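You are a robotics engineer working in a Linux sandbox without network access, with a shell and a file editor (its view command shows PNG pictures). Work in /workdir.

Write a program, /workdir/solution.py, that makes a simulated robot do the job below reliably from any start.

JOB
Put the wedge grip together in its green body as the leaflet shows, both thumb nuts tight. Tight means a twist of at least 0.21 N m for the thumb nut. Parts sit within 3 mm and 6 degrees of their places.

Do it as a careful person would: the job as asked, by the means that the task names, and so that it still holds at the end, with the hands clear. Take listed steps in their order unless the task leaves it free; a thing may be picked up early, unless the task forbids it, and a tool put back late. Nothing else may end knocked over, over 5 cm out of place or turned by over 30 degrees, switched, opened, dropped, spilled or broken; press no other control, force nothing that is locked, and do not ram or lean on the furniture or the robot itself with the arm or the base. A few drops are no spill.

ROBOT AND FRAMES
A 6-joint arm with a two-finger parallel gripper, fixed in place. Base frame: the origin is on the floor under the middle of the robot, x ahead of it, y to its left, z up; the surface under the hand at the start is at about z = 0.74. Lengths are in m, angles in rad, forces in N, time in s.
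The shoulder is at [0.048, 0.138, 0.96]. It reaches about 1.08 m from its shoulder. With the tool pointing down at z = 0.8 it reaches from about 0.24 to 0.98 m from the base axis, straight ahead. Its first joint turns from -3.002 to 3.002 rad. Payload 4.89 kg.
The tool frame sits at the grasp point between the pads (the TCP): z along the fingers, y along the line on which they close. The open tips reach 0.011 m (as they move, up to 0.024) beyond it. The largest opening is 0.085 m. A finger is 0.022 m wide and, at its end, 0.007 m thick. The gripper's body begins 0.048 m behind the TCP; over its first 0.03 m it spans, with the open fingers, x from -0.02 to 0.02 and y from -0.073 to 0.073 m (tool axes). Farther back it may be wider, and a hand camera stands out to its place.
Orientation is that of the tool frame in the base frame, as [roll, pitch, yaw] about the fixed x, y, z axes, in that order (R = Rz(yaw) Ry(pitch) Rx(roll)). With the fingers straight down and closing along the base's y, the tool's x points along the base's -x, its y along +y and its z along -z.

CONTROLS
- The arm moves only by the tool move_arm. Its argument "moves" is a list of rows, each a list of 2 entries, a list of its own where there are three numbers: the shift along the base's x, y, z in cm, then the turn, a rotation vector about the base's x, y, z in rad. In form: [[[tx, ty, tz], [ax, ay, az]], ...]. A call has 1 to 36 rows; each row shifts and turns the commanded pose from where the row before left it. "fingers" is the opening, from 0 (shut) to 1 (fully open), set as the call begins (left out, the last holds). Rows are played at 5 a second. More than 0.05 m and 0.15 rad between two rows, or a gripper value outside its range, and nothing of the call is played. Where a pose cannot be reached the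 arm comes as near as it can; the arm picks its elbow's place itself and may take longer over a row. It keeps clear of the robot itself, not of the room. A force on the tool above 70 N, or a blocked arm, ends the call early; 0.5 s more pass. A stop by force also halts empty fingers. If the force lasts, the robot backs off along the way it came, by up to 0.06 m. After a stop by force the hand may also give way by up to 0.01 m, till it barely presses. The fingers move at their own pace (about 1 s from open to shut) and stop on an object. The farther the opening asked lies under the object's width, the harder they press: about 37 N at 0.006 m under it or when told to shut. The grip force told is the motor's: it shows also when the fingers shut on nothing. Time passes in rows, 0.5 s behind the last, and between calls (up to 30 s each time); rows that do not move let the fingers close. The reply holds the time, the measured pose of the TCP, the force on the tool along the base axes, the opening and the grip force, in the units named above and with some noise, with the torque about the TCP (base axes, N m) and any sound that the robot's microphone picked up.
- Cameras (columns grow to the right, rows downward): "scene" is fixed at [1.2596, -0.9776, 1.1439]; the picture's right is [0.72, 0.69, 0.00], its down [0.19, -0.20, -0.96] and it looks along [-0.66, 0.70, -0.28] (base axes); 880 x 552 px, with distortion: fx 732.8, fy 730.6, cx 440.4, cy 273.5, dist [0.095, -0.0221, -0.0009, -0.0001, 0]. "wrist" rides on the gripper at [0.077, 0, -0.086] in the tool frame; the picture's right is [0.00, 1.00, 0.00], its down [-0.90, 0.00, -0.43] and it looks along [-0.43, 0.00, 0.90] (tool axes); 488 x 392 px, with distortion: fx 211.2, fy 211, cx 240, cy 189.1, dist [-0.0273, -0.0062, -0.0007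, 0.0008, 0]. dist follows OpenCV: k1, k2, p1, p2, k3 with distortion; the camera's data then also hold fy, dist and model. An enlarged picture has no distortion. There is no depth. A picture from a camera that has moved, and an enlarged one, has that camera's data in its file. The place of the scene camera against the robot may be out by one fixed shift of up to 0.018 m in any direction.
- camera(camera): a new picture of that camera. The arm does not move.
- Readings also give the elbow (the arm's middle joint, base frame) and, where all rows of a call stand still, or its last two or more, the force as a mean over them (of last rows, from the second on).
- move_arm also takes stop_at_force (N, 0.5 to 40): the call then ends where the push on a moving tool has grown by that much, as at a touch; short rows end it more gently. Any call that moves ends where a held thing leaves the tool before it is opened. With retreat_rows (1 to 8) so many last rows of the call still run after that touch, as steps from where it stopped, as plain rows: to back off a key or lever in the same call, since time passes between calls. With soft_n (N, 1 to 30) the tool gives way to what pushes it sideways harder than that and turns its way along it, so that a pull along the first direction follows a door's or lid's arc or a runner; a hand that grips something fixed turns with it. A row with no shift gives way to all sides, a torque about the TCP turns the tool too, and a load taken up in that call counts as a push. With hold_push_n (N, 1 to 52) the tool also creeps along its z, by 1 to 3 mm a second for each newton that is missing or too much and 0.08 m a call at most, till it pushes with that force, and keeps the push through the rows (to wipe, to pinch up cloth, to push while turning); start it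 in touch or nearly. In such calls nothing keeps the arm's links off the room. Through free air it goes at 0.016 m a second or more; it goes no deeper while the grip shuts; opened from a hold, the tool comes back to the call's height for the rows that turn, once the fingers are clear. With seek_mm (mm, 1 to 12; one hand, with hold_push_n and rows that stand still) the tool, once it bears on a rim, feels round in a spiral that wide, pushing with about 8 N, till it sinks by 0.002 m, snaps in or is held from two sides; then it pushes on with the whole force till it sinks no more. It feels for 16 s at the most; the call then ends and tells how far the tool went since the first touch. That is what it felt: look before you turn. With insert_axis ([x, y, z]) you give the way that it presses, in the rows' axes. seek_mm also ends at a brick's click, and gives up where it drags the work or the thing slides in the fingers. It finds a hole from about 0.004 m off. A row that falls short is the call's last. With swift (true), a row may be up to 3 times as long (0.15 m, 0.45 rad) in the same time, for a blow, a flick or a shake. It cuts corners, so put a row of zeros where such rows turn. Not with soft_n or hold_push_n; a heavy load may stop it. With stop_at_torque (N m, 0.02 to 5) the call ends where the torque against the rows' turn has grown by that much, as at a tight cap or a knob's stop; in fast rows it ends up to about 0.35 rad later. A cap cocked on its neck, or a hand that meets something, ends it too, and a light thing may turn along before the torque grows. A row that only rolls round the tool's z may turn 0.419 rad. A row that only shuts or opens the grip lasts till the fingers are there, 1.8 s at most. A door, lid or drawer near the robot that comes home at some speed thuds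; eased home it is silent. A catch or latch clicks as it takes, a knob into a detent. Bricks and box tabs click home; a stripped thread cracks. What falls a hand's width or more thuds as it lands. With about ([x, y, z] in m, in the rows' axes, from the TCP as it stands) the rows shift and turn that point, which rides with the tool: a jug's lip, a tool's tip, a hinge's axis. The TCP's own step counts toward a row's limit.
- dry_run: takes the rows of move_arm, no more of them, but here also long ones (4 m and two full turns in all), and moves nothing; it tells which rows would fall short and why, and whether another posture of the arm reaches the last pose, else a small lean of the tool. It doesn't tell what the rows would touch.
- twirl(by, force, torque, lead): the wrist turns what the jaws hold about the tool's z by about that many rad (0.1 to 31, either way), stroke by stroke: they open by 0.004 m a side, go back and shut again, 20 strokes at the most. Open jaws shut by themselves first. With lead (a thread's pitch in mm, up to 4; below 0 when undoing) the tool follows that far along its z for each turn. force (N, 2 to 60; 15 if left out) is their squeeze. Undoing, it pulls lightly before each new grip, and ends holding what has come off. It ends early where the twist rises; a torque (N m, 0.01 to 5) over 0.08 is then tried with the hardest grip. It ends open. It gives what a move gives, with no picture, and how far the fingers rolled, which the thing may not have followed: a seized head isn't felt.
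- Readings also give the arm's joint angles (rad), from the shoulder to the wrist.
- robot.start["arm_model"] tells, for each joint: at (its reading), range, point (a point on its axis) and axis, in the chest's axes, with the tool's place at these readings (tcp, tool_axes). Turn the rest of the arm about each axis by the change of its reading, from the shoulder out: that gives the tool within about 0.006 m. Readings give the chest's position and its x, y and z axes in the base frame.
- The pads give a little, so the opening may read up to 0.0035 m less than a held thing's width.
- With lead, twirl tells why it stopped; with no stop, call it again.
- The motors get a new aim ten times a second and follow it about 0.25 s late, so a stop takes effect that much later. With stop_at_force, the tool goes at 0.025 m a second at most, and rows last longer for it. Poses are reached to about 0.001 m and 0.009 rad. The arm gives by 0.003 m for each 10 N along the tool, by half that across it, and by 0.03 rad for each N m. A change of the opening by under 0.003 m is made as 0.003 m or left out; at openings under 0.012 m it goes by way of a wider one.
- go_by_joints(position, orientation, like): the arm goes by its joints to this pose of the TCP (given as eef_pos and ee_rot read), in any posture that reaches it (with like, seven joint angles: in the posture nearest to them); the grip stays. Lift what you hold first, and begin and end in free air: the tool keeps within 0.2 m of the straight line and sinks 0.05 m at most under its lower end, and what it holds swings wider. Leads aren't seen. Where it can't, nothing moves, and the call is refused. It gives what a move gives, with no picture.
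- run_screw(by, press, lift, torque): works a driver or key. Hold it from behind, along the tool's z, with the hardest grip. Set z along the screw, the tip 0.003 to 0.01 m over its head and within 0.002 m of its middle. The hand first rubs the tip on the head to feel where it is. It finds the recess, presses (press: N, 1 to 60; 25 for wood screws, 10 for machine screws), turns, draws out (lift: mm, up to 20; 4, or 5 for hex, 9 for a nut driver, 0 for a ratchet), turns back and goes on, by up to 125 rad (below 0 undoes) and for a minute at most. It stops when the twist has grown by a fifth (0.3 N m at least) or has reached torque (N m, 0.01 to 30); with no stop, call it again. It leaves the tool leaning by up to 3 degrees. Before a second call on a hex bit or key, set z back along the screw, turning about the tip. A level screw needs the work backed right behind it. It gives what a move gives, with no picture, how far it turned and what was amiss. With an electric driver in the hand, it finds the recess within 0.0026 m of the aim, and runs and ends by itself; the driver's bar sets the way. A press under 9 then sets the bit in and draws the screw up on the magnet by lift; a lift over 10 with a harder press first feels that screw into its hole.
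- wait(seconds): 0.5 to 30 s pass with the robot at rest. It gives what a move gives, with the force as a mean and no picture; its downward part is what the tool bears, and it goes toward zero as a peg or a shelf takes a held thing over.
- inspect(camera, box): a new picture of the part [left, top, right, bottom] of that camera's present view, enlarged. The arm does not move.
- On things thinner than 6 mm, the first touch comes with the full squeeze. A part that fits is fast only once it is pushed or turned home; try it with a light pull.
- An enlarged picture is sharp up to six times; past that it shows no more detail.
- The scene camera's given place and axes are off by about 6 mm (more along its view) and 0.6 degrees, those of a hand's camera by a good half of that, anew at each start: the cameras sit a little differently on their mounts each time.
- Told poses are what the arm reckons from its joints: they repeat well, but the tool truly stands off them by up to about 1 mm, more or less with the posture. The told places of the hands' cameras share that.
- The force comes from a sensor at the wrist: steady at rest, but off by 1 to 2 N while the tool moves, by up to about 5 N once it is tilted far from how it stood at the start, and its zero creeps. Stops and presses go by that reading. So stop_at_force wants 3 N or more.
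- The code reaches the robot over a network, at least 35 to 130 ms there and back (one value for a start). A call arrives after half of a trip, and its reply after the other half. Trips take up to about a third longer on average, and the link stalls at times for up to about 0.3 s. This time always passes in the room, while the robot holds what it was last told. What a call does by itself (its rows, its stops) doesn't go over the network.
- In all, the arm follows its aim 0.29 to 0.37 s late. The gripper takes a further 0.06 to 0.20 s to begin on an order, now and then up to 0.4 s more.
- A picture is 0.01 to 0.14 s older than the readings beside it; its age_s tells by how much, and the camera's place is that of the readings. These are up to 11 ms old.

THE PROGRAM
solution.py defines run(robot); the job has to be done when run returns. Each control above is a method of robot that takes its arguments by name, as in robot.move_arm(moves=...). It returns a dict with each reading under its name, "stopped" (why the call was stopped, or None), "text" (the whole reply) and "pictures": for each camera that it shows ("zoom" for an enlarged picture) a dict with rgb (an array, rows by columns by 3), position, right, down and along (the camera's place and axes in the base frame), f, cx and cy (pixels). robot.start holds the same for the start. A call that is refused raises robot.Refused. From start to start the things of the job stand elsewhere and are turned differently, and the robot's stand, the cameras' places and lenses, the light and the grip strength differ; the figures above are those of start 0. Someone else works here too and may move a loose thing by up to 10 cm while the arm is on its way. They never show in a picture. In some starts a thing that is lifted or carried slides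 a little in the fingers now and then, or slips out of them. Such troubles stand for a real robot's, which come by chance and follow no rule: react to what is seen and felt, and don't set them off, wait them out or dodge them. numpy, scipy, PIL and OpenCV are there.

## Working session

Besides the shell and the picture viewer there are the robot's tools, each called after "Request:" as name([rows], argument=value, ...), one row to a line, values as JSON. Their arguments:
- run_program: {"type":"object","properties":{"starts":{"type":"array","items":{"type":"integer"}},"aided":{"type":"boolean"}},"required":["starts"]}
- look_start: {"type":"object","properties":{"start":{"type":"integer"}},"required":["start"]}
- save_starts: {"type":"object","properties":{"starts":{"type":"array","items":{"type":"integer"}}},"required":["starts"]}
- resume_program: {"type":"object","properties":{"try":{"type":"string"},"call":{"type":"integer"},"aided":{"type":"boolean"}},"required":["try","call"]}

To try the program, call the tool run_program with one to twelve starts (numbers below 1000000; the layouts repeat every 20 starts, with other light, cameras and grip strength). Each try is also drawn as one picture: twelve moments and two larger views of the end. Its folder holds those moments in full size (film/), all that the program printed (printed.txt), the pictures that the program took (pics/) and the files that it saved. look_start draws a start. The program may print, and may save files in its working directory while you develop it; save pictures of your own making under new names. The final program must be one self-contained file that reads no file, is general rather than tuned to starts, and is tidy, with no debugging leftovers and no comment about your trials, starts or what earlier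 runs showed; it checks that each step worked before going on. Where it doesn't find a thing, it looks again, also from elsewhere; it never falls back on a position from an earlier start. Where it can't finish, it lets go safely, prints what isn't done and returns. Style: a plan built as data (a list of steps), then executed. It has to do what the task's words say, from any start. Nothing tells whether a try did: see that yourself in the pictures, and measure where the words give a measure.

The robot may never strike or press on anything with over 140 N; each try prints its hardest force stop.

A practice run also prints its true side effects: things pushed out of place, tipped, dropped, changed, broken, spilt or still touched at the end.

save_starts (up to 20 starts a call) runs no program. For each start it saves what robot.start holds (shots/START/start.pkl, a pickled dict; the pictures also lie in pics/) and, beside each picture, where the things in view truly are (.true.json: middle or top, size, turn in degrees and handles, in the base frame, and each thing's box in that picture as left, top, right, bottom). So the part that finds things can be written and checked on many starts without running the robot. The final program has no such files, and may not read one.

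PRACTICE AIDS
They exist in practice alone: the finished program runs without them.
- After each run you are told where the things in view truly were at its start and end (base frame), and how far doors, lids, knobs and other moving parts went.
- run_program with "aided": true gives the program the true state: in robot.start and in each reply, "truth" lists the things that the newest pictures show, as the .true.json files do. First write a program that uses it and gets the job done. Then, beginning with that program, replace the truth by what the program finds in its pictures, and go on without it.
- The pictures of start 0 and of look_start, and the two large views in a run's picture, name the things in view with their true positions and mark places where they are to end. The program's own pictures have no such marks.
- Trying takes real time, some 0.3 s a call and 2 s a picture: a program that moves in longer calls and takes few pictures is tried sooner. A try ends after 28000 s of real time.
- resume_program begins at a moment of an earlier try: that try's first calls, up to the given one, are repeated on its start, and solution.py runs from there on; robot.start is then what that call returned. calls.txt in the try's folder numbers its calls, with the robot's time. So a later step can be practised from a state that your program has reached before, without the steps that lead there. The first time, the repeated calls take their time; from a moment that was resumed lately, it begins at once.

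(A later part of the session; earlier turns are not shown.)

```bash
cd /workdir && cat src/50_find.py | sed -n 1,330p
```

```text
# ---------------------------------------------------------------- finding things

LIKELY, SURE, CLEAR = 0.4, 0.55, 0.7  # scores of a part: worth a close look, borne out by one, beyond doubt
SLANTS = [rot(angle * rot(way * EZ) @ EX) for angle in (0, 0.22, 0.45, 0.7, 0.95)
          for way in np.linspace(0, 2 * np.pi, 1 + int(25 * np.sin(angle)), endpoint=False)]


def upright(spot, yaw):
    return pose(spot, rot(yaw * EZ))


def yaw_of(T):
    return np.arctan2(T[1, 0], T[0, 0])


def block(T, half):
    """The corners of a box round a pose."""
    return apply(T, np.array(list(itertools.product((-1, 1), repeat=3))) * half)


def green_tint(light, red, blue):
    return (red < -0.17) & (blue < 0.02)


def cloth_tint(light, red, blue):
    return (blue < -0.5) & (red < 0.22)


def find_standing(shape, views, spot, shifts, yaws, slack, screens=(), lift=0.01):
    """The best supported pose of a big thing that stands on the table near a spot, and its support."""
    found = []
    for guess in best_guesses(shape, views, [upright(spot, yaw) for yaw in yaws], shifts, slack, 5, screens):
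        T = fit(shape, views, guess, narrowing(1.5 * slack, MM), level(0.02, 0.1, lift), screens)
        found.append((T, support(shape, views, T, screens, 0.5 * MM)))
    return max(found, key=lambda item: item[1])


def find_body(view, table):
    """The body's pose from one view, and its support."""
    spots = np.array([0.6, 0, table]) + grid(0.8, 0.008)
    spots = spots[view.sees(spots + 0.02 * EZ)]
    green = cv2.blur(view.tinted(green_tint, np.median(view.rgb, (0, 1))), (31, 31))
    spots = spots[view.sample(green, spots + 0.02 * EZ) > 0.25]
    if not len(spots):
        return None, 0.0
    return find_standing(BODY, [view], spots.mean(0), spots - spots.mean(0), np.radians(np.arange(0, 360, 7.5)), 0.005)


def table_grey(view, spot):
    """The colour of the bare table round a spot."""
    points = spot + grid(0.45, 0.01)
    colours = view.sample(np.moveaxis(view.rgb, 2, 0), points[view.sees(points)]).T + 3.0
    gaudy = colours.max(1) / colours.min(1)
    return np.median(colours[gaudy <= np.percentile(gaudy, 30)], 0)


def best_views(views, point, screens, most=3, least=480):
    """The sharpest views that show a point, each from a place of its own."""
    chosen, ring = [], point + grid(0.025, 0.008)
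    for view in sorted(views, key=lambda v: -v.scale(point)):
        if (len(chosen) < most and view.scale(point) > least and view.inside(view.project(ring), 3).all()
                and view.sees(ring, screens).mean() > 0.4
                and all(np.linalg.norm(view.eye - v.eye) > 0.02 for v in chosen)):
            chosen.append(view)
    return chosen


class Part(Thing):
    """A part of the grip; one that is in its place has its seat in the body's frame."""

    def __init__(self, kind, T, berth=2 * MM):
        super().__init__(kind.shape, T, berth)
        self.kind, self.seat, self.sure = kind, None, False


class Room:
    """What stands where, and the looking that finds it out."""

    def __init__(self, arm, eyes):
        self.arm, self.eyes = arm, eyes
        self.body = self.leaflet = self.leaflet_seen = self.grey = self.due = None
        self.boards, self.clutter, self.lost, self.parts, self.refuted = {}, {}, {}, [], []

    def things(self, *but):
        known = [self.body, self.leaflet, *self.boards.values(), *self.clutter.values(), *self.parts]
        return [thing for thing in known if thing is not None and thing not in but]

    def screens(self, *but):
        return [hull for thing in self.things(*but) if thing.least < 0 for hull in thing.hulls]

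    def floor(self, spots, slabs=None):
        """The spots, each at the height of what a part would rest on: the table, and the boards or these solids."""
        if slabs is None:
            slabs = [board.hulls[0] for board in self.boards.values()]
            slabs += [RACK.at(board.T) for board in self.boards.values() if board.shape is PIN_BOARD]
        spots = np.c_[spots[:, :2], np.full(len(spots), self.arm.table)]
        for top, slab in sorted(((slab.corners[:, 2].max(), slab) for slab in slabs), key=lambda item: item[0]):
            spots[slab.gap(np.c_[spots[:, :2], np.full(len(spots), top - 2 * MM)]) < 0, 2] = top
        return spots

    # ------------------------------------------------------------ going and looking

    def go(self, goal, held=None, grip=None):
        """Goes to a pose by a clear way, with a part in the hand or without; whether there was one."""
        self.watch_leaflet()
        load = None if held is None else (held.shape, grip)
        hang = 0.04 if held is None else goal[2, 3] - apply(goal @ grip, held.shape.corners)[:, 2].min()
        legs = self.arm.route(goal, self.things(held), self.arm.width, load, self.arm.table + 0.055 + hang)
        if legs is None:
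            return False
        stopped = self.arm.travel(legs, 3 if held is None else 2)
        if stopped:
            raise Trouble(f"the arm was stopped on its way ({stopped})")
        return True

    def brush(self, T):
        """The cost of a pose at which the robot's shoulder would touch the leaflet."""
        gap = self.arm.shoulder_gap(T, self.leaflet)
        return 0.0 if gap > 2 * MM else 0.8 - 100 * gap

    def watch_leaflet(self):
        """Follows the leaflet where the shoulder may have nudged it."""
        if self.leaflet_seen is not None and self.arm.shoulder_gap(self.arm.aim, self.leaflet) < 0.012:
            seen = self.fit_leaflet(self.eyes.take("scene"), self.leaflet_seen)
            self.leaflet.put(seen @ inv(self.leaflet_seen) @ self.leaflet.T)
            self.leaflet_seen = seen

    def fit_leaflet(self, view, T):
        return fit(LEAFLET, [view], T, narrowing(0.006, MM), level(0.01, 0.03, 1e-5), self.screens(self.leaflet))

    def stand(self, target, away, others=(), tilts=(0, 0.35, -0.2, -0.45), but=None):
        """Brings the hand's camera to where it sees the target, from another side than these other places."""
        things, screens, here = self.things(), self.screens(but), self.arm.joints(self.arm.aim)
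        ring, stations = target + 0.01 * EZ + grid(0.02, 0.01), []
        headings = np.arange(16) * np.pi / 8
        for heading, slant, tilt, more in itertools.product(headings, (0.1, 0.3, 0.5), tilts, (0, 0.07)):
            T = self.eyes.station(target, away + more, heading, slant, tilt)
            q, eye = self.arm.joints(T), self.eyes.place("wrist", T)[:3, 3]
            if q is not None:
                ray, hidden = unit(eye - target), np.zeros(len(ring), bool)
                for hull in screens:
                    if hull.in_way(target, 0.03, eye):
                        hidden |= hull.hides(ring, eye)
                repeat = sum(max(0, 0.7 - np.arccos(min(ray @ unit(other - target), 1))) for other in others)
                swing = 0 if here is None else np.abs(q - here).max()
                stations.append((4 * repeat + 4 * hidden.mean() + 0.25 * swing + 0.5 * abs(slant - tilt - 0.3)
                                 + 2 * self.brush(T) + 30 * more, T))
        stations = [T for _, T in sorted(stations, key=lambda item: item[0])]
        free = (T for room in (0.015, 0.004) for T in stations
                if self.arm.arm_gap(T, things) > room and self.arm.hand_gap(T, self.arm.width, things) > 0.02)
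        if not any(self.go(T) for T in itertools.islice(free, 6)):
            raise Trouble("the camera cannot be brought into view")

    def shoot(self, spot, half, count):
        """From where the hand stands: the whole view, and count by count enlarged ones of a square round a spot."""
        axes = upright(spot, yaw_of(self.arm.T))
        tiles = [block(axes @ pose((x, y, 0.02)), [half / count + 0.02] * 2 + [0.02])
                 for x, y in itertools.product((np.arange(count) - (count - 1) / 2) * half, repeat=2)]
        return [self.eyes.take("wrist")] + [self.eyes.take("wrist", tile) for tile in tiles]

    # ------------------------------------------------------------ the body and what stands round it

    def find_fixtures(self, views, rough):
        """Finds the leaflet and the tub, which stand behind the body and beside it."""
        B, berth = self.body.T, 0.02 if rough else 0.001
        yaws = yaw_of(B) + np.radians(np.arange(-24, 25, 4))
        for shape, place in ((LEAFLET, (0, 0.25, 0)), (TUB, (0.48, 0.05, 0))):
            T, score = find_standing(shape, views, apply(B, place), grid(0.15, 0.008), yaws, 0.007, self.body.hulls,
                                     0.01 if rough else 0.001)
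            T[2, 3] = self.arm.table
            if score > 0.3 and shape is LEAFLET:
                self.leaflet = Thing(shape, T, berth)
            elif score > 0.3:
                self.clutter.update(tub=Thing(shape, T, berth + 0.004), washing=Thing(WASHING, T, soft=True))

    def true_hand_camera(self):
        """Finds the body, and by it how the hand's camera sits on its mount; gives that camera's views."""
        mount = self.eyes.mounts["wrist"] = np.eye(4)
        for camera in ("scene", "wrist") * 3:
            view = self.eyes.take(camera)
            B, score = find_body(view, self.arm.table)
            if score > 0.5:
                break
            if camera == "wrist":
                swung = turned(self.arm.aim, -0.6 * np.sign(self.arm.aim[1, 3]) * EZ, self.arm.foot)
                self.arm.straight(pose((*swung[:2, 3], self.arm.table + 0.35), swung[:3, :3]))
        else:
            raise Trouble("the green body is not to be seen")
        self.body = Thing(BODY, B, 0.02)
        self.find_fixtures([view], rough=True)
        self.body.put(shifted(B, (self.arm.table - B[2, 3]) * EZ))
        top, views = self.body.T @ pose((0, 0, 0.035)), []
        for away, tilt in ((0.28, 0), (0.22, 0.45), (0.28, 0), (0.22, 0.45)):
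            self.stand(top[:3, 3], away, [v.eye for v in views], (tilt,), self.body)
            views.append(self.eyes.take("wrist", block(top, [0.12, 0.075, 0.035])))
        B, _ = find_standing(BODY, views, self.body.T[:3, 3], grid(0.04, 0.003), [yaw_of(B)], 0.004)
        B = fit(BODY, views, B, narrowing(0.005) + [0.25 * MM] * 2, level(0.02, 0.1, 0.01), mount=mount)
        if min(support(BODY, [view], B) for view in views) < 0.45:
            raise Trouble("the hand's camera does not bear out where the body stands")
        self.body, self.arm.table = Thing(BODY, B), B[2, 3]
        return views

    def true_scene_camera(self):
        """Finds, by the body, how the scene camera sits on its mount."""
        B, mount = self.body.T, self.eyes.mounts["scene"]
        view = self.eyes.take("scene", block(B @ pose((0, 0, 0.035)), [0.13, 0.08, 0.05]))
        seen, _ = find_standing(BODY, [view], B[:3, 3], grid(0.05, 0.003), [yaw_of(B)], 0.002, lift=0.02)
        mount[:3, 3] += view.told[:3, :3].T @ (B[:3, 3] - seen[:3, 3])
        fit(BODY, [view], B, narrowing(0.002), loose(1e-5, 1e-5), mount=mount)
        self.eyes.scene_true = bool(support(BODY, [view], B) > 0.55)

    def find_boards(self, views):
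        """Finds the two boards, which lie beyond the ends of the body."""
        B, screens = self.body.T, self.body.hulls + (self.leaflet.hulls if self.leaflet else [])
        yaws = yaw_of(B) + np.radians(np.arange(-90, 90, 4))
        for shape, side in ((JAW_BOARD, -1), (PIN_BOARD, 1)):
            spot = apply(B, (0.255 * side, 0, 0))
            wide = best_views([v for v in views if v.whole], spot, screens, least=0)
            T, score = find_standing(shape, wide, spot, grid(0.13, 0.007), yaws, 0.006, screens, 0.001)
            if score > 0.45:
                T = fit(shape, views, T, narrowing(0.002), level(0.01, 0.05, 1e-4), screens)
                self.boards[side] = Thing(shape, T, 0.5 * MM)

    def find_cloth(self, views):
        """A heap of cloth is kept as a soft thing round what shows its colour."""
        spots = self.body.T[:3, 3] + 0.03 * EZ + grid(0.8, 0.01)
        votes = np.zeros(len(spots))
        for view in (v for v in views if v.whole):
            shown = view.sample(cv2.blur(view.tinted(cloth_tint, self.grey), (15, 15)), spots) > 0.6
            votes += view.sees(spots, self.screens()) * np.where(shown, 1, -0.7)
        spots = spots[votes > 0.2]
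        if len(spots) > 30:
            spots = spots[np.linalg.norm(spots - np.median(spots, 0), axis=1) < 0.12]
        if len(spots) > 30:
            rim = circle(0, 0, np.sqrt(len(spots) * 100 / np.pi) + 30, 12)
            heap = Shape([prism(rim, 0, 100, 30)], step=4 * MM)
            self.clutter["cloth"] = Thing(heap, pose(spots.mean(0) - 0.03 * EZ), soft=True)

    # ------------------------------------------------------------ the loose parts

    def laid_flat(self, kind, T, screens):
        """The nearest pose to T in which a part lies flat, and whether there is something to lean on at T."""
        middle, points = apply(T, [kind.shape.middle]), apply(T, kind.shape.frame)
        base = self.floor(middle, [board.hulls[0] for board in self.boards.values()])[0, 2]
        propped = any(h.gap(points).min() < 4 * MM for h in screens if h.corners[:, 2].max() > base + MM)
        return kind.resting(kind.levelled(T[:3, :3]), self.floor(middle)[0]), propped

    def unlikely(self, kind, T, screens):
        """Whether a part at T would be sunk in the body or a board, or aslant with nothing to lean on."""
        points, (flat, propped) = apply(T, kind.shape.frame), self.laid_flat(kind, T, screens)
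        return (self.body.gap(points) + self.body.berth < -3.5 * MM or not (propped or alike(flat, T, 5 * MM, 0.12))
                or any(board.hulls[0].gap(points + 4 * MM * EZ).min() < -2.5 * MM for board in self.boards.values()))

    def judge(self, kind, views, T, screens):
        """How well the views bear out a part at this pose: by its edges and its colour, in the open."""
        points = apply(T, kind.shape.frame)
        shown, tinted = 0.0, 0.0
        for view, layer in itertools.product(views, (points, points[points[:, 2] > points[:, 2].max() - 4 * MM])):
            inner = layer + 0.25 * (layer.mean(0) - layer)
            seen = view.sees(inner, screens)
            shown = max(shown, seen.mean())
            if seen.sum() > 10:
                tinted = max(tinted, view.share(kind.tint, self.grey, inner[seen]))
        score = support(kind.shape, views, T, screens, 0.4 * MM)
        if kind is PIN and views:
            tinted = np.mean([gleam(view, T, self.grey, screens) for view in views])
            score += 0.45 * (tinted - score)
        return score - 0.4 * max(0.5 - tinted, 0) - max(0.4 - shown, 0) - 0.25 * self.unlikely(kind, T, screens)

    def locate(self, kind, views, spot, radius, ups, screens):
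        """The best pose of a part that rests near a spot, flat or aslant, and its score."""
        heights = np.unique(self.floor(spot + grid(kind.shape.radius, 0.005))[:, 2])
        lies, found = [R for up in ups for R in kind.lies(up)], []
        for z in heights:
            poses = [kind.resting(R, np.r_[spot[:2], z]) for R in lies]
            guesses = best_guesses(kind.shape, views, poses, grid(radius, 2 * MM), 2 * MM, 4, screens)
            found += self.scored(kind, views, guesses, level(0.01, 0.3, 0.7 * MM), screens)
        if 0.25 < max(score for score, _ in found) < (0.8 if len(heights) > 1 else CLEAR):
            guesses = self.tumbled(kind, views, spot, ups, screens)
            found += [(score - 0.04, T) for score, T in self.scored(kind, views, guesses, loose(0.01, 0.3), screens)]
        return max(found, key=lambda item: item[0])

    def scored(self, kind, views, guesses, give, screens):
        fits = [fit(kind.shape, views, T, narrowing(3 * MM, 0.4 * MM), give, screens) for T in guesses]
        return [(self.judge(kind, views, T, screens), T) for T in fits]

    def tumbled(self, kind, views, spot, ups, screens):
        """The best borne out poses in which a part could rest near a spot at any slant, on what stands there."""
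        line = np.arange(-50, 51) * 2 * MM
        solids = [h for h in screens if h.gap(spot[None])[0] < 0.1 and h.corners[:, 2].max() < self.arm.table + 0.1]
        ground = self.floor(spot + [(x, y, 0) for x in line for y in line], solids)[:, 2].reshape(len(line), -1)
        ground = minimum_filter(ground, 3)
        places, ways = grid(0.4 * kind.shape.radius + 0.006, 0.003), circle(0, 0, 1, 8).T
        views, leads = best_views(views, spot, screens, least=0) or views, []
        for R in [S @ R for up in ups for R in kind.lies(up) for S in SLANTS]:
            rim = (kind.shape.frame - kind.shape.middle) @ R.T
            x, y = np.moveaxis(np.round((places[:, None, :2] + rim[:, :2] - line[0]) / (2 * MM)).astype(int), -1, 0)
            needs = ground[x, y] - rim[:, 2]
            middles = np.c_[spot[:2] + places[:, :2], needs.max(1)]
            borne = (needs > middles[:, 2:] - 4 * MM).astype(float) @ (rim[:, :2] @ ways > -5 * MM)
            middles = middles[borne.all(1)]
            if len(middles):
                T = pose(middles.mean(0) - R @ kind.shape.middle, R)
                shifts = middles - middles.mean(0)
                scores = sweep(kind.shape, views, [T], shifts, 2.5 * MM, screens)[0]
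                leads.append((scores.max(), shifted(T, shifts[scores.argmax()])))
        return [T for _, T in sorted(leads, key=lambda lead: -lead[0])[:12]]

    def likely_spots(self, kind, views, spots, up, screens):
        """The spots that show the kind's colour, and corners round them, in a good share of the views."""
        points = spots + 0.8 * np.ptp(kind.shape.corners @ up) * EZ
        votes = np.zeros(len(spots))
        for view in views:
            scale = view.f / max(view.eye[2] - self.arm.table, 0.1)
            tint = cv2.blur(view.tinted(kind.tint, self.grey), (int(0.35 * kind.shape.radius * scale) | 1,) * 2)
            near = np.ones((2 * int(0.8 * kind.shape.radius * scale) + 1,) * 2, np.uint8)
            edges = np.array([cv2.dilate(edges, near) for edges in view.edges])
            busy = np.minimum(edges, np.roll(edges, BINS // 2, 0)).max(0)
            here = (view.sample(tint, points) > 0.45) & ((view.sample(busy, points) > 45) | (kind in (PUSHER, PLATE)))
            sharp = view.f / np.maximum(view.local(points)[:, 2], 0.01) > 480
            votes += sharp * view.sees(points, screens) * np.where(here, 1, -0.5)
        return spots[votes > 0.4]

    def detect(self, kind, views, spots, ups):
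        """Adds the missing parts of a kind that the views show at these spots."""
        screens, spots, wanted = self.screens(), self.floor(spots), self.missing(kind)
        solid = [h for thing in self.things(*self.boards.values()) if thing.least < 0 for h in thing.hulls]
        spots = spots[np.min([h.gap(spots + 5 * MM * EZ) for h in solid], 0) > 3 * MM]
```

```bash
cd /workdir && cat src/50_find.py | sed -n 330,560p; cat src/45_eyes.py; cat dev/hooks.py dev/faults.py
```

```text
        spots = spots[np.min([h.gap(spots + 5 * MM * EZ) for h in solid], 0) > 3 * MM]
        for other, place in self.refuted:
            if other is kind:
                spots = spots[np.linalg.norm(spots[:, :2] - place[:2], axis=1) > 0.012]
        leads = []
        for up in ups:
            likely = self.likely_spots(kind, views, spots, up, screens)
            cells = np.floor(likely / [0.07, 0.07, 0.004])
            for cell in np.unique(cells, axis=0):
                group = likely[np.all(cells == cell, 1)]
                middle = group.mean(0)
                seeing = best_views(views, middle + 0.02 * EZ, screens, 2)
                if seeing:
                    scores = sweep(kind.shape, seeing, [kind.resting(R, middle) for R in kind.lies(up)],
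                                   group - middle, 3 * MM, screens).max(0)
                    leads.append((scores.max(), group[scores.argmax()]))
        tried, found = [], []
        for _, spot in sorted(leads, key=lambda lead: -lead[0]):
            if len(tried) == wanted + 4 or sum(score > CLEAR for score, _ in found) == wanted:
                break
            seeing = best_views(views, spot + 0.02 * EZ, screens)
            if (seeing and all(np.linalg.norm(spot - other) > 0.015 for other in tried)
                    and all(part.gap(spot[None] + 5 * MM * EZ) > 0 for _, part in found)):
                tried.append(spot)
                score, T = self.locate(kind, seeing, spot, 0.012, ups, screens)
                found.append((score, Part(kind, T)))
                found[-1][1].sure = score > CLEAR and len(seeing) > 1
        self.admit(found)

    def admit(self, found):
        """Adds the best of these scored parts, as far as they are missing and stand apart from the others."""
        for score, part in sorted(found, key=lambda item: -item[0]):
            others = [other for other in self.parts if (part.kind, other.kind) != (PIN, CARRIER)]
            apart = all(other.gap(part.frame) > -7 * MM and other.gap(part.middle[None]) > 0 for other in others)
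            if self.missing(part.kind) and score > LIKELY and apart:
                self.parts.append(part)

    def missing(self, kind):
        return kind.count - sum(part.kind is kind for part in self.parts)

    def detect_all(self, views, wider):
        """Adds the missing parts, looking near the body and at their usual sides up, or wider."""
        spots = grid(0.62 if wider else 0.5, 0.004)
        spots = apply(self.body.T, spots[np.abs(spots[:, 1]) < (0.4 if wider else 0.28)] + (-0.06, 0.05, 0))
        for kind in KINDS:
            if kind is PIN and 1 in self.boards and self.missing(kind):
                sockets = apply(self.boards[1].T, np.c_[SOCKETS, [0, 0]] * MM)
                self.detect(kind, views, np.vstack([s + grid(0.004, 0.002) for s in sockets]), [EZ])
            if self.missing(kind) and (wider or kind is not PIN):
                self.detect(kind, views, spots, kind.ups if wider else kind.ups[:kind.usual])

    def survey(self, views=(), wanted=KINDS):
        """Looks over the table, again and from other sides, till all parts of the wanted kinds are found."""
        self.parts, self.refuted = [part for part in self.parts if part.seat is not None], []
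        B, views, taken = self.body.T, list(views), {}
        areas = [((0.25, 0), 0.14, 0.3), ((0, 0.06), 0.15, 0.32), ((-0.3, 0.02), 0.27, 0.4)]
        wider = [((0.3, 0), 0.22, 0.36), ((0, -0.2), 0.25, 0.38), ((0, 0.1), 0.22, 0.36), ((-0.35, 0), 0.33, 0.45)]
        for round_ in range(3):
            for (x, y), half, away in wider if round_ else areas:
                spot = apply(B, (x, y, 0))
                for _ in range(1 if round_ else 2):
                    self.stand(spot, away, taken.setdefault(round(x * 3), []))
                    shots = self.shoot(spot, half, 2 if half > 0.18 else 1)
                    taken[round(x * 3)].append(shots[0].eye)
                    views += shots
            if self.grey is None:
                self.true_scene_camera()
                wholes = [v for v in views if v.whole]
                self.grey = np.median([table_grey(view, B[:3, 3]) for view in wholes], 0)
                wholes.append(self.eyes.take("scene"))
                self.find_fixtures(wholes, rough=False)
                self.leaflet_seen = self.leaflet and self.fit_leaflet(wholes[-1], self.leaflet.T)
            self.find_boards(views)
            self.find_cloth(views)
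            self.detect_all(views, round_)
            self.confirm_all()
            if not any(self.missing(kind) for kind in wanted):
                return

    def examine(self, part, views):
        """Finds a part anew, above all by the last of these views; whether it is about where it was thought to be."""
        screens, last = self.screens(part), views[-1:]

        def refined(T, views):
            T = fit(part.shape, views, T, narrowing(2 * MM), [0.005, 0.005, 0.002, 0.05, 0.05, 0.1], screens)
            T = self.settled(part.kind, T, screens, views[-1])
            T = fit(part.shape, last, T, narrowing(MM), level(0.002, 0.02, 0.1 * MM), screens)
            return self.judge(part.kind, last, T, screens), T

        score, T = refined(part.T, views)
        if score < CLEAR:
            other = refined(self.locate(part.kind, last, part.middle, 0.016, part.kind.ups, screens)[1], last)
            if other[0] > score + 0.05:
                score, T = other
        if score < SURE:
            return False
        part.put(T)
        part.sure, part.berth = True, 0.0
        return True

    def settled(self, kind, T, screens, view):
        """The pose laid flat on what is under it, if it is all but that, or nearly and with nothing to lean on."""
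        S, propped = self.laid_flat(kind, T, screens)
        if alike(S, T, 3.5 * MM, 0.05):
            return S
        if alike(S, T, 8 * MM, 0.2) and not propped:
            middle = apply(S, kind.shape.middle)
            return shifted(S, view.on_level(view.project(apply(T, kind.shape.middle)), middle[2]) - middle)
        return T

    def confirm(self, part):
        """Looks at a doubtful part from close by till a view bears out the one before; else it is forgotten."""
        eyes, misses = [], 0
        try:
            while misses < 2 and len(eyes) < 4:
                self.stand(part.middle, 0.2, eyes, but=part)
                view, before = self.close_view(part), part.T
                eyes.append(view.eye)
                if not self.examine(part, [view]):
                    misses += 1
                elif alike(part.kind.likest(part.T, before), before, 4 * MM, 0.3):
                    return True
        except Trouble as trouble:
            print(f"looking at a {part.kind.name}: {trouble}")
        self.forget(part)
        return False

    def forget(self, part):
        self.parts.remove(part)
        self.refuted.append((part.kind, part.middle))

    def confirm_all(self):
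        for part in [p for p in self.parts if not p.sure]:
            self.confirm(part)

    def close_view(self, part):
        return self.eyes.take("wrist", block(pose(part.middle), [0.7 * part.shape.radius + 0.014] * 2 + [0.02]))

    def search(self, kind, spot):
        """Looks round a spot and on the body and the boards, then everywhere, for a part that is not where it was."""
        spot = self.lost[kind] = np.r_[spot[:2], self.arm.table]
        looks = [(0.01, functools.partial(self.search_round, spot))]
        for thing, least in [(self.body, 0)] + [(board, 0.02) for board in self.boards.values()]:
            looks.append((max(thing.gap(spot[None]), least), functools.partial(self.search_on, thing)))
        self.body.berth = 0.04
        try:
            for _, look in sorted(looks, key=lambda item: item[0]):
                if self.missing(kind):
                    look(kind)
            if self.missing(kind):
                self.survey(wanted=[kind])
        finally:
            self.body.berth = 0.0

    def search_round(self, spot, kind):
        """Looks from two sides at the table round a spot, also for other parts that have left their places."""
        views = []
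        for _ in range(2):
            self.stand(spot, 0.3, [v.eye for v in views[:1]])
            views += self.shoot(spot, 0.15, 2)
        for part in [p for p in self.parts if p.seat is None]:
            screens = self.screens(part)
            seeing = best_views(views, part.middle, screens)
            T = fit(part.shape, seeing, part.T, narrowing(2 * MM, 0.4 * MM), loose(0.003, 0.05), screens)
            if seeing and self.judge(part.kind, seeing, T, screens) < 0.45:
                self.parts.remove(part)
        for _ in range(3):
            refuted = len(self.refuted)
            for other in sorted(KINDS, key=lambda k: k is not kind):
                if self.missing(other):
                    self.detect(other, views, spot + grid(0.2, 0.003), other.ups)
            self.confirm_all()
            if len(self.refuted) == refuted:
                break

    def search_on(self, thing, kind):
        """Looks from four sides for a part that has fallen on the body or a board, or into its seat."""
        half, views, found = np.abs(thing.shape.corners).max(0), [], []
        top = thing.T @ pose(0.6 * half[2] * EZ)
        for _ in range(4):
            self.stand(top[:3, 3], 0.25, [v.eye for v in views], but=thing)
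            views.append(self.eyes.take("wrist", block(top, half * (1, 1, 0) + 0.03)))
        screens, due = self.screens(), thing is self.body and kind is self.due.kind
        seats = [shifted(thing.T @ self.due.seat, z * MM * EZ) for z in (0, 4, 8) if due]
        spots = self.tinted_spots(thing, kind, views, screens)
        heaps = (self.tumbled(kind, views, spot, kind.ups, screens) for spot in spots)
        for guesses in itertools.chain([seats], heaps):
            found += self.scored(kind, views, guesses, loose(0.01, 0.3), screens)
            if any(score > CLEAR for score, _ in found):
                break
        for score, T in sorted(found, key=lambda item: -item[0]):
            part = Part(kind, T)
            if not any(other is kind and np.linalg.norm(place - part.middle) < 0.012 for other, place in self.refuted):
                self.admit([(score, part)])
                self.confirm_all()

    def tinted_spots(self, thing, kind, views, screens):
        """The places over a thing, and round it if it is tall, where the views agree most on a kind's colour."""
        half = np.abs(thing.shape.corners).max(0) / MM
        margin = 0.6 * kind.shape.radius / MM if thing is self.body else 0
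        lines = [np.arange(-h - margin, h + margin, 4) for h in half[:2]] + [np.arange(2, half[2] + 24, 4)]
        cells = np.stack(np.meshgrid(*lines, indexing="ij"), -1)
        points = apply(thing.T, cells.reshape(-1, 3) * MM)
        seen = np.array([view.sees(points, screens) for view in views])
        shown = np.array([view.sample(view.tinted(kind.tint, self.grey), points) for view in views])
        votes = (seen.sum(0) > 1) * np.clip(np.sum(seen * (1.5 * shown - 1), 0), 0, None)
        votes = gaussian_filter(votes.reshape(cells.shape[:3]), kind.shape.radius / 0.016, mode="constant").ravel()
        for _ in range(4):
            spot = points[votes.argmax()]
            if votes.max() > 0.02:
                yield spot
            votes[np.linalg.norm((points - spot)[:, :2], axis=1) < 0.8 * kind.shape.radius] = 0

    def reckon_body(self, screens):
        """Takes the body, and all that goes by it, to be where the hand's camera now sees it; gives the view."""
        views = [self.eyes.take("wrist", block(self.body.T @ pose((0, 0, 0.04)), [0.1, 0.056, 0.02]))]
        B = fit(BODY, views, self.body.T, narrowing(1.5 * MM), [0.002, 0.002, 0.5 * MM, 0.002, 0.002, 0.005], screens)
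        if support(BODY, views, B, screens) < 0.4:
            yaws = yaw_of(B) + np.arange(-4, 5) * 0.08
            B, score = find_standing(BODY, views, B[:3, 3], grid(0.11, 0.004), yaws, 0.003, screens, 0.001)
            if score < 0.4:
                raise Trouble("the body is not where it was")
        change = B @ inv(self.body.T)
        for thing in [self.body] + [part for part in self.parts if part.seat is not None]:
            thing.put(change @ thing.T)
        if np.linalg.norm(apply(change, self.body.middle) - self.body.middle) < 3 * MM:
            mount = self.eyes.mounts["scene"]
            mount[:] = inv(self.eyes.fixed) @ change @ self.eyes.fixed @ mount
        return views


# ---------------------------------------------------------------- the cameras

class Eyes:
    """Takes pictures, and keeps what is known of how each camera sits on its mount."""

    def __init__(self, robot, arm):
        self.robot, self.arm, self.lenses = robot, arm, robot.start["pictures"]
        self.mounts = {"wrist": np.eye(4), "scene": np.eye(4)}
        self.scene_true = False
        self.fixed = View(self.lenses["scene"], None).told
        self.holder = inv(arm.T) @ View(self.lenses["wrist"], None).told

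    def place(self, camera, T):
        """Where a camera is while the tool is at T."""
        return (T @ self.holder if camera == "wrist" else self.fixed) @ self.mounts[camera]

    def frame(self, camera, points):
        """The part of the camera's present view that holds these points; None if they are out of it."""
        lens = self.lenses[camera]
        q = apply(inv(self.place(camera, self.arm.T)), points)
        q = np.clip(q[:, :2] / np.maximum(q[:, 2:], 0.01), -1.5, 1.5)
        pixels = q * (1 + lens["dist"][0] * np.sum(q * q, 1, keepdims=True)) * lens["f"] + [lens["cx"], lens["cy"]]
        size = np.array(lens["rgb"].shape[1::-1])
        low, high = np.maximum(pixels.min(0) - 4, 0), np.minimum(pixels.max(0) + 4, size)
        if np.any(high <= low):
            return None
        half = size / 2 * np.clip(np.max((high - low) / size), 1 / 6, 1)
        middle = np.clip((low + high) / 2, half, size - half)
        return [int(round(v)) for v in np.r_[middle - half, middle + half]]

    def take(self, camera, points=None):
        """A picture, enlarged to these points if any are given."""
        part = None if points is None else self.frame(camera, points)
        if part is None:
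            picture = self.robot.camera(camera=camera)["pictures"][camera]
        else:
            picture = self.robot.inspect(camera=camera, box=part)["pictures"]["zoom"]
        return View(picture, self.mounts[camera], hand_hulls(self.arm.T, self.arm.width))

    def station(self, target, away, heading, slant, tilt=0.0):
        """The tool's pose that puts the hand's camera so far from the target.

        The camera stands toward the heading as seen from the tool, and its ray slants that much
        from the tool's axis; a tilt lifts the camera's side of the hand.
        """
        R = rot(heading * EZ) @ rot(np.pi * EX) @ rot(tilt * EY)
        ray = R @ [-np.sin(slant), 0, np.cos(slant)]
        return pose(target - away * ray - R @ self.holder[:3, 3], R)


# ======================= development hooks
import pickle as _pickle, time as _time, traceback as _tb
_LOG = []
_TXT = []
def _say(*a):
    _TXT.append(' '.join(str(x) for x in a))
def _v(x, k=1000, n=1): return str(np.round(np.asarray(x) * k, n).tolist())
def _pp(T): return _v(T[:3, 3]) + _v(np.degrees(Rotation.from_matrix(T[:3, :3]).as_euler('xyz')), 1)
class _Robot:
    def __init__(s, r): s.r, s.start, s.Refused, s.n, s.truth = r, r.start, r.Refused, 0, {}
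    def __getattr__(s, name):
        def call(**k):
            s.n += 1
            if s.n > CAP: raise RuntimeError('call cap')
            o = getattr(s.r, name)(**k)
            if name in ('move_arm', 'twirl', 'wait'):
                _say(f'    #{s.n} {name}', len(k.get('moves', [])), {a: (round(b, 3) if isinstance(b, float) else b) for a, b in k.items() if a != 'moves'} or '', 't', o['time'], _v(o['eef_pos']), 'F', o['ft_force'], 'w', o['gripper_width'], o['grip_force'], o['stopped'] or '',
                     *[l for l in o['text'].split('\n') if (name == 'twirl' or 'seek_mm' in k) and not l.startswith(('time','eef','ee_','ft_','grip','joint','elbow','chest','mean','wrist','stopped')) or 'sound' in l or 'heard' in l])
            else:
                pic = list(o['pictures'].values())[0]
                s.pic = pic
                if o.get('truth'): s.truth = o['truth']
            return o
        return call
_take = Eyes.take
def _take2(self, camera, points=None):
    v = _take(self, camera, points)
    v.id = len(_LOG)
    pic = dict(self.robot.pic); pic['rgb'] = cv2.imencode('.jpg', pic['rgb'], [1, 97, cv2.IMWRITE_JPEG_SAMPLING_FACTOR, cv2.IMWRITE_JPEG_SAMPLING_FACTOR_444])[1]
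    _LOG.append(dict(tag=f'#{self.robot.n}', cam=camera, pic=pic, T=self.arm.T, w=self.arm.width, mount=self.mounts[camera].copy(), truth=self.robot.truth))
    return v
Eyes.take = _take2
_F = []
def _note(views, part, screens=None):
    for v in views:
        _LOG[v.id].setdefault('fits', []).append((part.kind.name, part.T.copy()))
        _LOG[v.id]['mount'] = v.mount.copy()
        _LOG[v.id]['room'] = _snap()
def _snap():
    r = _F[0].room
    return dict(body=r.body.T, leaflet=r.leaflet and r.leaflet.T, boards={k: b.T for k, b in r.boards.items()}, clutter={k: b.T for k, b in r.clutter.items()},
                parts=[(p.kind.name, p.T, p.seat) for p in r.parts], grey=r.grey, table=r.arm.table)
def _err(part):
    tr = [t for t in (_F[0].robot.truth or []) if t['name'] == part.kind.name]
    if not tr: return ''
    t = min(tr, key=lambda t: np.linalg.norm(part.middle - t['centre']))
    return 'err' + _v(part.middle - t['centre']) + f" yaw {t['yaw']} tilt {t['tilt']}"
def _wrap(cls, name, after=None):
    f = getattr(cls, name)
    def g(self, *a, **k):
        t = _time.process_time()
        try:
            r = f(self, *a, **k)
        except Trouble as e:
            _say(f'  {name} TROUBLE {e}'); raise
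        _say(f'  {name} [{_time.process_time() - t:.1f}s #{_F[0].robot.n}]', after(self, r, *a, **k) if after else '')
        return r
    setattr(cls, name, g)
def _mv(m): return 'None' if m is None else f"cost {m.cost:.2f} seats {m.seats} w {m.grasp.width*1e3:.0f} open {m.opening*1e3:.0f} rel {m.release*1e3:.0f} pick {_pp(m.start @ m.grasp.pose)} end {_pp(m.end @ m.grasp.pose)}"
def _ex(self, r, part, views):
    _note(views, part); sc = self.screens(part)
    return f"{r} {part.kind.name} {_pp(part.T)} views {[v.id for v in views]} {[round(float(self.judge(part.kind, [v], part.T, sc)), 2) for v in views]} {_err(part)}"
def _gr(self, views):
    _note(views, self.held); sc = self.room.screens(self.held)
    return f"grip {_pp(self.grip)} views {[v.id for v in views]} {[round(float(support(self.held.shape, [v], self.held.T, sc)), 2) for v in views]} {_err(self.held)}"
def _sv(self, r, *a, **k):
    _LOG[-1]['room'] = _snap()
    return f"pics {len(_LOG)} body {_pp(self.body.T)} leaf {self.leaflet and _pp(self.leaflet.T)} boards {list(self.boards)} clutter {list(self.clutter)} scene {self.eyes.scene_true}" + ''.join(f"\n      {p.kind.name} {_v(p.middle)} up {_v(p.T[2,:3],1,2)}" for p in self.parts if p.seat is None)
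_wl = Room.watch_leaflet
def _wl2(self):
    n = len(_LOG); _wl(self)
    if len(_LOG) > n: _say('  leaflet', _pp(self.leaflet.T), round(self.arm.shoulder_gap(self.arm.aim, self.leaflet), 4), [(t['centre'], t['yaw']) for t in _F[0].robot.truth if 'leaflet' in t['name']])
Room.watch_leaflet = _wl2
_wrap(Room, 'search_on', _sv); _wrap(Fitter, 'draw_out'); _wrap(Room, 'confirm', lambda s, r, p: f'{p.kind.name} {p in s.parts}'); _wrap(Room, 'survey', _sv); _wrap(Room, 'search', _sv); _wrap(Room, 'examine', _ex)
_wrap(Room, 'true_hand_camera', lambda s, r: _pp(s.eyes.mounts['wrist']))
_wrap(Room, 'reckon_body', lambda s, v, sc: _pp(s.body.T) + f' {support(BODY, v, s.body.T, sc):.2f}')
_wrap(Planner, 'choose', lambda s, r, *a: _mv(r))
_wrap(Fitter, 'screw_down'); _wrap(Fitter, 'reach_round', lambda s, r, *a: _mv(r)); _wrap(Fitter, 'look_at_grip', _gr)
_wrap(Fitter, 'insert', lambda s, r, *a: f'height {s.height_over(r)*1e3:.1f}'); _wrap(Fitter, 'set_down'); _wrap(Fitter, 'recover')
_cs = Fitter.check_seat
def _cs2(self, step, part):
    n = len(_LOG)
    try: return _cs(self, step, part)
    finally:
        for l in _LOG[n:]: l.setdefault('fits', []).append((part.kind.name, part.T.copy())); l['room'] = _snap()
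        seat = part.kind.likest(self.room.body.T @ step.seat, part.T)
        _say('  SEAT', step.name, 'off', _v((part.middle - apply(seat, part.shape.middle)) @ self.room.body.T[:3, :3]), 'deg', round(np.degrees(angle_between(seat, part.T)), 1), 'views', list(range(n, len(_LOG))), _err(part))
Fitter.check_seat = _cs2
_do = Fitter.do
def _do2(self, step):
    _say('STEP', step.name, '#', self.robot.n)
    if STOP_AT and step.name == STOP_AT: return False
    return _do(self, step)
Fitter.do = _do2
_init = Fitter.__init__
def _init2(self, robot):
    _F[:] = [self]; _init(self, robot)
Fitter.__init__ = _init2
_run = run
STOP_AT = None
CAP = 1100
def run(robot):
    _LOG.clear(); _TXT.clear()
    global print
    _print = __import__('builtins').print
    def print(*a): _say('PRINT', *a); _print(*a)
    try: _run(_Robot(robot))
    except Exception: print(_tb.format_exc()[-1200:])
    finally:
        _pickle.dump(_LOG, open('log.pkl', 'wb')); open('trace.txt', 'w').write('\n'.join(_TXT) + '\n')


# ======================= fault injection: lets go of a step's part on the way to its seat
_rng = np.random.default_rng(SEED)
_count = collections.Counter()
_ins = Fitter.insert
def _ins2(self, step, move):
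    where = WHERE(step, _count[step.name])
    if where:
        _count[step.name] += 1
        B, arm = self.room.body.T, self.arm
        end = step.kind.likest(self.seat_of(step), move.end)
        off = 0
        if where == 'near':
            way = unit((end[:3, 3] - arm.aim[:3, 3]) * [1, 1, 0]) * _rng.uniform(0, 0.07) + np.r_[_rng.normal(0, 0.01, 2), 0]
            arm.straight(shifted(arm.aim, _rng.uniform(0.02, 0.04) * EZ))
            self.room.go(shifted(turned(arm.aim, _rng.normal(0, 0.08, 3) * [1, 1, 3], arm.aim[:3, 3]), way), self.held, self.grip)
        elif where == 'seat':
            self.carry(shifted(end, (step.lead + 14) * MM * EZ))
            self.line_up(step, end, (step.lead + 3) * MM)
            if _rng.random() < 0.6: self.creep(shifted(arm.aim, -8 * MM * EZ), 8)
        else:
            off = {'body': (_rng.uniform(-0.09, 0.09), _rng.uniform(-0.05, 0.05), _rng.uniform(0.095, 0.115)),
                   'table': (_rng.uniform(-0.1, 0.1), _rng.uniform(-0.17, -0.12), _rng.uniform(0.07, 0.11))}[where]
            T = pose(apply(B, off), rot(_rng.normal(0, 0.15, 3) * [1, 1, 4]) @ end[:3, :3])
            if not self.room.go(T @ inv(self.grip), self.held, self.grip):
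                self.carry(pose(T[:3, 3], end[:3, :3]))
        w = arm.width
        arm.fingers(w + 0.02); arm.straight(shifted(arm.aim, 0.03 * EZ)); arm.fingers(0)
        _say('FAULT', step.name, where, _v(off))
        raise Trouble('test drop')
    return _ins(self, step, move)
Fitter.insert = _ins2
```

```bash
cd /workdir && ls; ls tries 2>/dev/null | tail -15; cat /tmp/s.py; cat tools/tr.sh; cat tools/ed.py
```

```text
dev
pics
runs
shots
solution.py
src
start0
tools
view
import cv2,numpy as np,sys
d=sys.argv[1]; ims=[]
for n in sys.argv[2:]:
    im=cv2.imread(f'/workdir/runs/{d}/pics/{n}_zoom.png'); im=cv2.resize(im,(390,313)); cv2.putText(im,n,(3,16),0,0.6,(0,255,255),2); ims.append(im)
ims+=[ims[0]*0]*(-len(ims)%4); cv2.imwrite('/tmp/v.png',np.vstack([np.hstack(ims[i:i+4]) for i in range(0,len(ims),4)]))
#!/bin/bash
# usage: tr.sh RUN 'from' lines [calls] : compact trace; with a 4th argument also the force-guarded calls
d=$(ls -d /workdir/runs/$1* | tail -1)
pat='^    #'; [ -n "$4" ] && pat="^    #.*(move_arm [0-9]+  t|'fingers')"
awk "/$2/{f=1} f" $d/trace.txt | grep -v "^      " | grep -v -E "reckon_body|$pat|  confirm |  recover " | sed -e 's/ body \[.*//' -e 's/, /,/g' -e 's/\([1-9][0-9]*\)\.[0-9]\([],]\)/\1\2/g' -e 's/-0\.0\([],]\)/0\1/g' -e 's/stopped in row//' -e 's/; the commanded.*//' -e "s/'stop_at_force': //" -e 's/the force on the tool changed by as much as was asked/touch/' | cut -c1-${W:-150} | head -$3
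def sub(f,a,b):
    f='/workdir/'+f; s=open(f).read(); assert s.count(a)==1,(f,s.count(a),a); open(f,'w').write(s.replace(a,b))
def cut(f,a,b,new):
    f='/workdir/'+f; s=open(f).read(); assert s.count(a)==1,(f,s.count(a),a); i=s.index(a); j=s.index(b,i+1) if b else len(s); open(f,'w').write(s[:i]+new+s[j:])
```

```bash
cd /workdir && ls runs | tail -14; ls runs/036_start2005; ls runs/036_start2005/pics | wc -l; sed -n 1,3p runs/036_start2005/calls.txt; grep -n "" runs/036_start2005/printed.txt | head -20
```

```text
034_start138
034_start139
035_start125
036_start2000
036_start2002
036_start2005
036_start2006
036_start2008
036_start2010
036_start2011
036_start2015
036_start2016
036_start2019
037_start2005
calls.txt
film
film.png
pics
printed.txt
solution.py
364
1 0.1 s camera
2 5.1 s move_arm
3 5.1 s inspect
1:left keeper plate: the keeper plate has left the fingers
2:right thumb nut: the fingers shut to 0.000 m on the thumb nut
3:right thumb nut: the thumb nut was not where it had been seen
4:the wedge grip is together
```

```bash
cd /workdir && awk 'NR>=318 && NR<=385' runs/036_start2005/calls.txt | cut -c1-170
```

```text
318 558.9 s inspect
319 560.3 s move_arm
320 561.8 s move_arm
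321 563.5 s move_arm
322 565.2 s move_arm
323 565.3 s inspect
324 565.5 s inspect
325 565.5 s inspect
326 567.2 s move_arm
327 567.3 s inspect
328 567.5 s inspect
329 567.5 s inspect
330 569.0 s move_arm
331 570.7 s move_arm
332 572.4 s move_arm
333 574.3 s move_arm
334 578.0 s move_arm
335 578.0 s inspect
336 578.1 s inspect
337 582.8 s move_arm
338 582.9 s inspect
339 584.4 s move_arm
340 590.0 s move_arm
341 590.0 s inspect
342 591.2 s move_arm
343 595.0 s move_arm
344 597.3 s move_arm
345 599.6 s move_arm
346 603.3 s move_arm
347 607.9 s move_arm
348 608.0 s inspect
349 610.5 s move_arm
350 610.5 s camera
351 610.6 s inspect
352 610.7 s inspect
353 610.8 s inspect
354 610.9 s inspect
355 614.8 s move_arm
356 614.9 s camera
357 614.9 s inspect
358 615.0 s inspect
359 615.1 s inspect
360 615.2 s inspect
361 620.6 s move_arm
362 620.7 s inspect
363 624.4 s move_arm
364 624.4 s inspect
365 625.6 s move_arm
366 629.5 s move_arm
367 631.5 s move_arm
368 634.6 s move_arm
369 638.4 s move_arm
370 638.5 s inspect
371 638.7 s inspect
372 638.8 s inspect
373 640.1 s move_arm
374 640.1 s inspect
375 640.3 s inspect
376 640.4 s inspect
377 641.8 s move_arm
378 643.4 s move_arm
379 709.7 s twirl
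380 774.6 s twirl
381 811.2 s twirl
382 815.0 s move_arm
383 815.1 s inspect
384 815.2 s inspect
385 819.1 s move_arm
```

```bash
cd /workdir && ls runs/036_start2005/pics | grep png | sed -n 100,182p | tr '\n' ' '; cat runs/036_start2005/pics/333_zoom.json | head -c 600; wc -l runs/036_start2005/calls.txt
```

```text
259_zoom.png 262_zoom.png 265_zoom.png 271_zoom.png 272_zoom.png 273_zoom.png 276_zoom.png 277_zoom.png 278_zoom.png 283_zoom.png 284_zoom.png 286_zoom.png 289_zoom.png 296_zoom.png 297_zoom.png 298_zoom.png 300_zoom.png 301_zoom.png 302_zoom.png 307_zoom.png 308_zoom.png 310_zoom.png 313_zoom.png 320_zoom.png 321_zoom.png 322_zoom.png 324_zoom.png 325_zoom.png 326_zoom.png 333_zoom.png 336_zoom.png 338_zoom.png 340_zoom.png 342_zoom.png 344_zoom.png 347_zoom.png 354_zoom.png 355_zoom.png 356_zoom.png 358_zoom.png 359_zoom.png 360_zoom.png 365_zoom.png 366_zoom.png 367_zoom.png 369_zoom.png 370_zoom.png 371_zoom.png 377_zoom.png 378_zoom.png 381_zoom.png 384_zoom.png 391_zoom.png 393_wrist.png 394_zoom.png 395_zoom.png 396_zoom.png 397_zoom.png 400_wrist.png 401_zoom.png 402_zoom.png 403_zoom.png 404_zoom.png 406_zoom.png 408_zoom.png 414_zoom.png 415_zoom.png 416_zoom.png 418_zoom.png 419_zoom.png 420_zoom.png 429_zoom.png 430_zoom.png 433_zoom.png 436_zoom.png 443_zoom.png 444_zoom.png 445_zoom.png 447_zoom.png 448_zoom.png 449_zoom.png 458_zoom.png 459_zoom.png {"position": [0.5833, 0.4765, 1.019], "right": [0.7084, 0.7058, 0.0024], "down": [0.6358, -0.6397, 0.4317], "along": [0.3062, -0.3044, -0.902], "f": 303.3, "cx": 239.8, "cy": 277.0, "age_s": 0.045}411 runs/036_start2005/calls.txt
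```

```bash
cd /workdir && cp -r src /tmp/src_bak6 && grep -n "^def \|^class \|    def " src/10_geom.py src/30_vision.py && sed -n '/^def loose/,/^def sweep/p' src/30_vision.py | head -120
```

```text
src/10_geom.py:23:def rot(vector):
src/10_geom.py:27:def rotvec(R):
src/10_geom.py:31:def pose(p=(0, 0, 0), R=None):
src/10_geom.py:39:def inv(T):
src/10_geom.py:43:def apply(T, points):
src/10_geom.py:47:def shifted(T, shift):
src/10_geom.py:51:def turned(T, vector, about):
src/10_geom.py:56:def unit(v):
src/10_geom.py:60:def cross(a, b):
src/10_geom.py:64:def angle_between(A, B):
src/10_geom.py:68:def distance(A, B):
src/10_geom.py:72:def alike(A, B, shift, turn):
src/10_geom.py:78:class Hull:
src/10_geom.py:81:    def __init__(self, corners, planes=None):
src/10_geom.py:91:    def at(self, T):
src/10_geom.py:95:    def gap(self, points):
src/10_geom.py:103:    def in_way(self, middle, radius, eye):
src/10_geom.py:114:    def hides(self, points, eye):
src/10_geom.py:123:    def edges(self):
src/10_geom.py:132:def rectangle(x0, x1, y0, y1):
src/10_geom.py:136:def circle(x, y, r, n=32):
src/10_geom.py:141:def outward(outline):
src/10_geom.py:148:def prism(outline, z0, z1, top=0.0, foot=0.0):
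src/10_geom.py:158:def box(x0, x1, y0, y1, z0, z1, top=0.0, foot=0.0):
src/10_geom.py:162:def outline_edges(outline, z0, z1, hole=False):
src/10_geom.py:173:class Shape:
src/10_geom.py:176:    def __init__(self, hulls, edges=None, holes=(), step=1.2 * MM):
src/10_geom.py:197:    def at(self, T):
src/10_geom.py:200:    def visible(self, T, eye, screens=(), most=None):
src/30_vision.py:8:def has_tint(colours, tint, grey):
src/30_vision.py:14:class View:
src/30_vision.py:17:    def __init__(self, picture, mount, hand=()):
src/30_vision.py:36:    def T(self):
src/30_vision.py:40:    def eye(self):
src/30_vision.py:43:    def local(self, points):
src/30_vision.py:46:    def project(self, points):
src/30_vision.py:50:    def on_level(self, pixels, z):
src/30_vision.py:56:    def scale(self, point):
src/30_vision.py:60:    def inside(self, pixels, border=1):
src/30_vision.py:63:    def sees(self, points, screens=(), border=1):
src/30_vision.py:73:    def sample(self, image, points):
src/30_vision.py:77:    def tinted(self, tint, grey):
src/30_vision.py:81:    def share(self, tint, grey, points):
src/30_vision.py:86:    def edges(self):
src/30_vision.py:95:    def response(self, reach):
src/30_vision.py:106:    def trace(self, shape, T, screens=(), most=None):
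src/30_vision.py:116:    def nearest_edges(self, pixels, normals, spread):
src/30_vision.py:133:def sweep(shape, views, poses, shifts, slack, screens=()):
src/30_vision.py:154:def grid(radius, step):
src/30_vision.py:161:def best_guesses(shape, views, poses, shifts, slack, count, screens=()):
src/30_vision.py:174:def fit(shape, views, T, spreads, give, screens=(), axes=np.eye(3), mount=None):
src/30_vision.py:217:def support(shape, views, T, screens=(), slack=0.25 * MM):
src/30_vision.py:230:def gleam(view, T, grey, screens):
src/30_vision.py:232:    def stands_out(inner, outer, full):
src/30_vision.py:251:def narrowing(start, end=0.25 * MM):
src/30_vision.py:256:def level(shift, turn, lift=1 * MM):
src/30_vision.py:261:def loose(shift, turn):
def loose(shift, turn):
    """The give of a thing that may lie any way."""
    return [shift] * 3 + [turn] * 3
```

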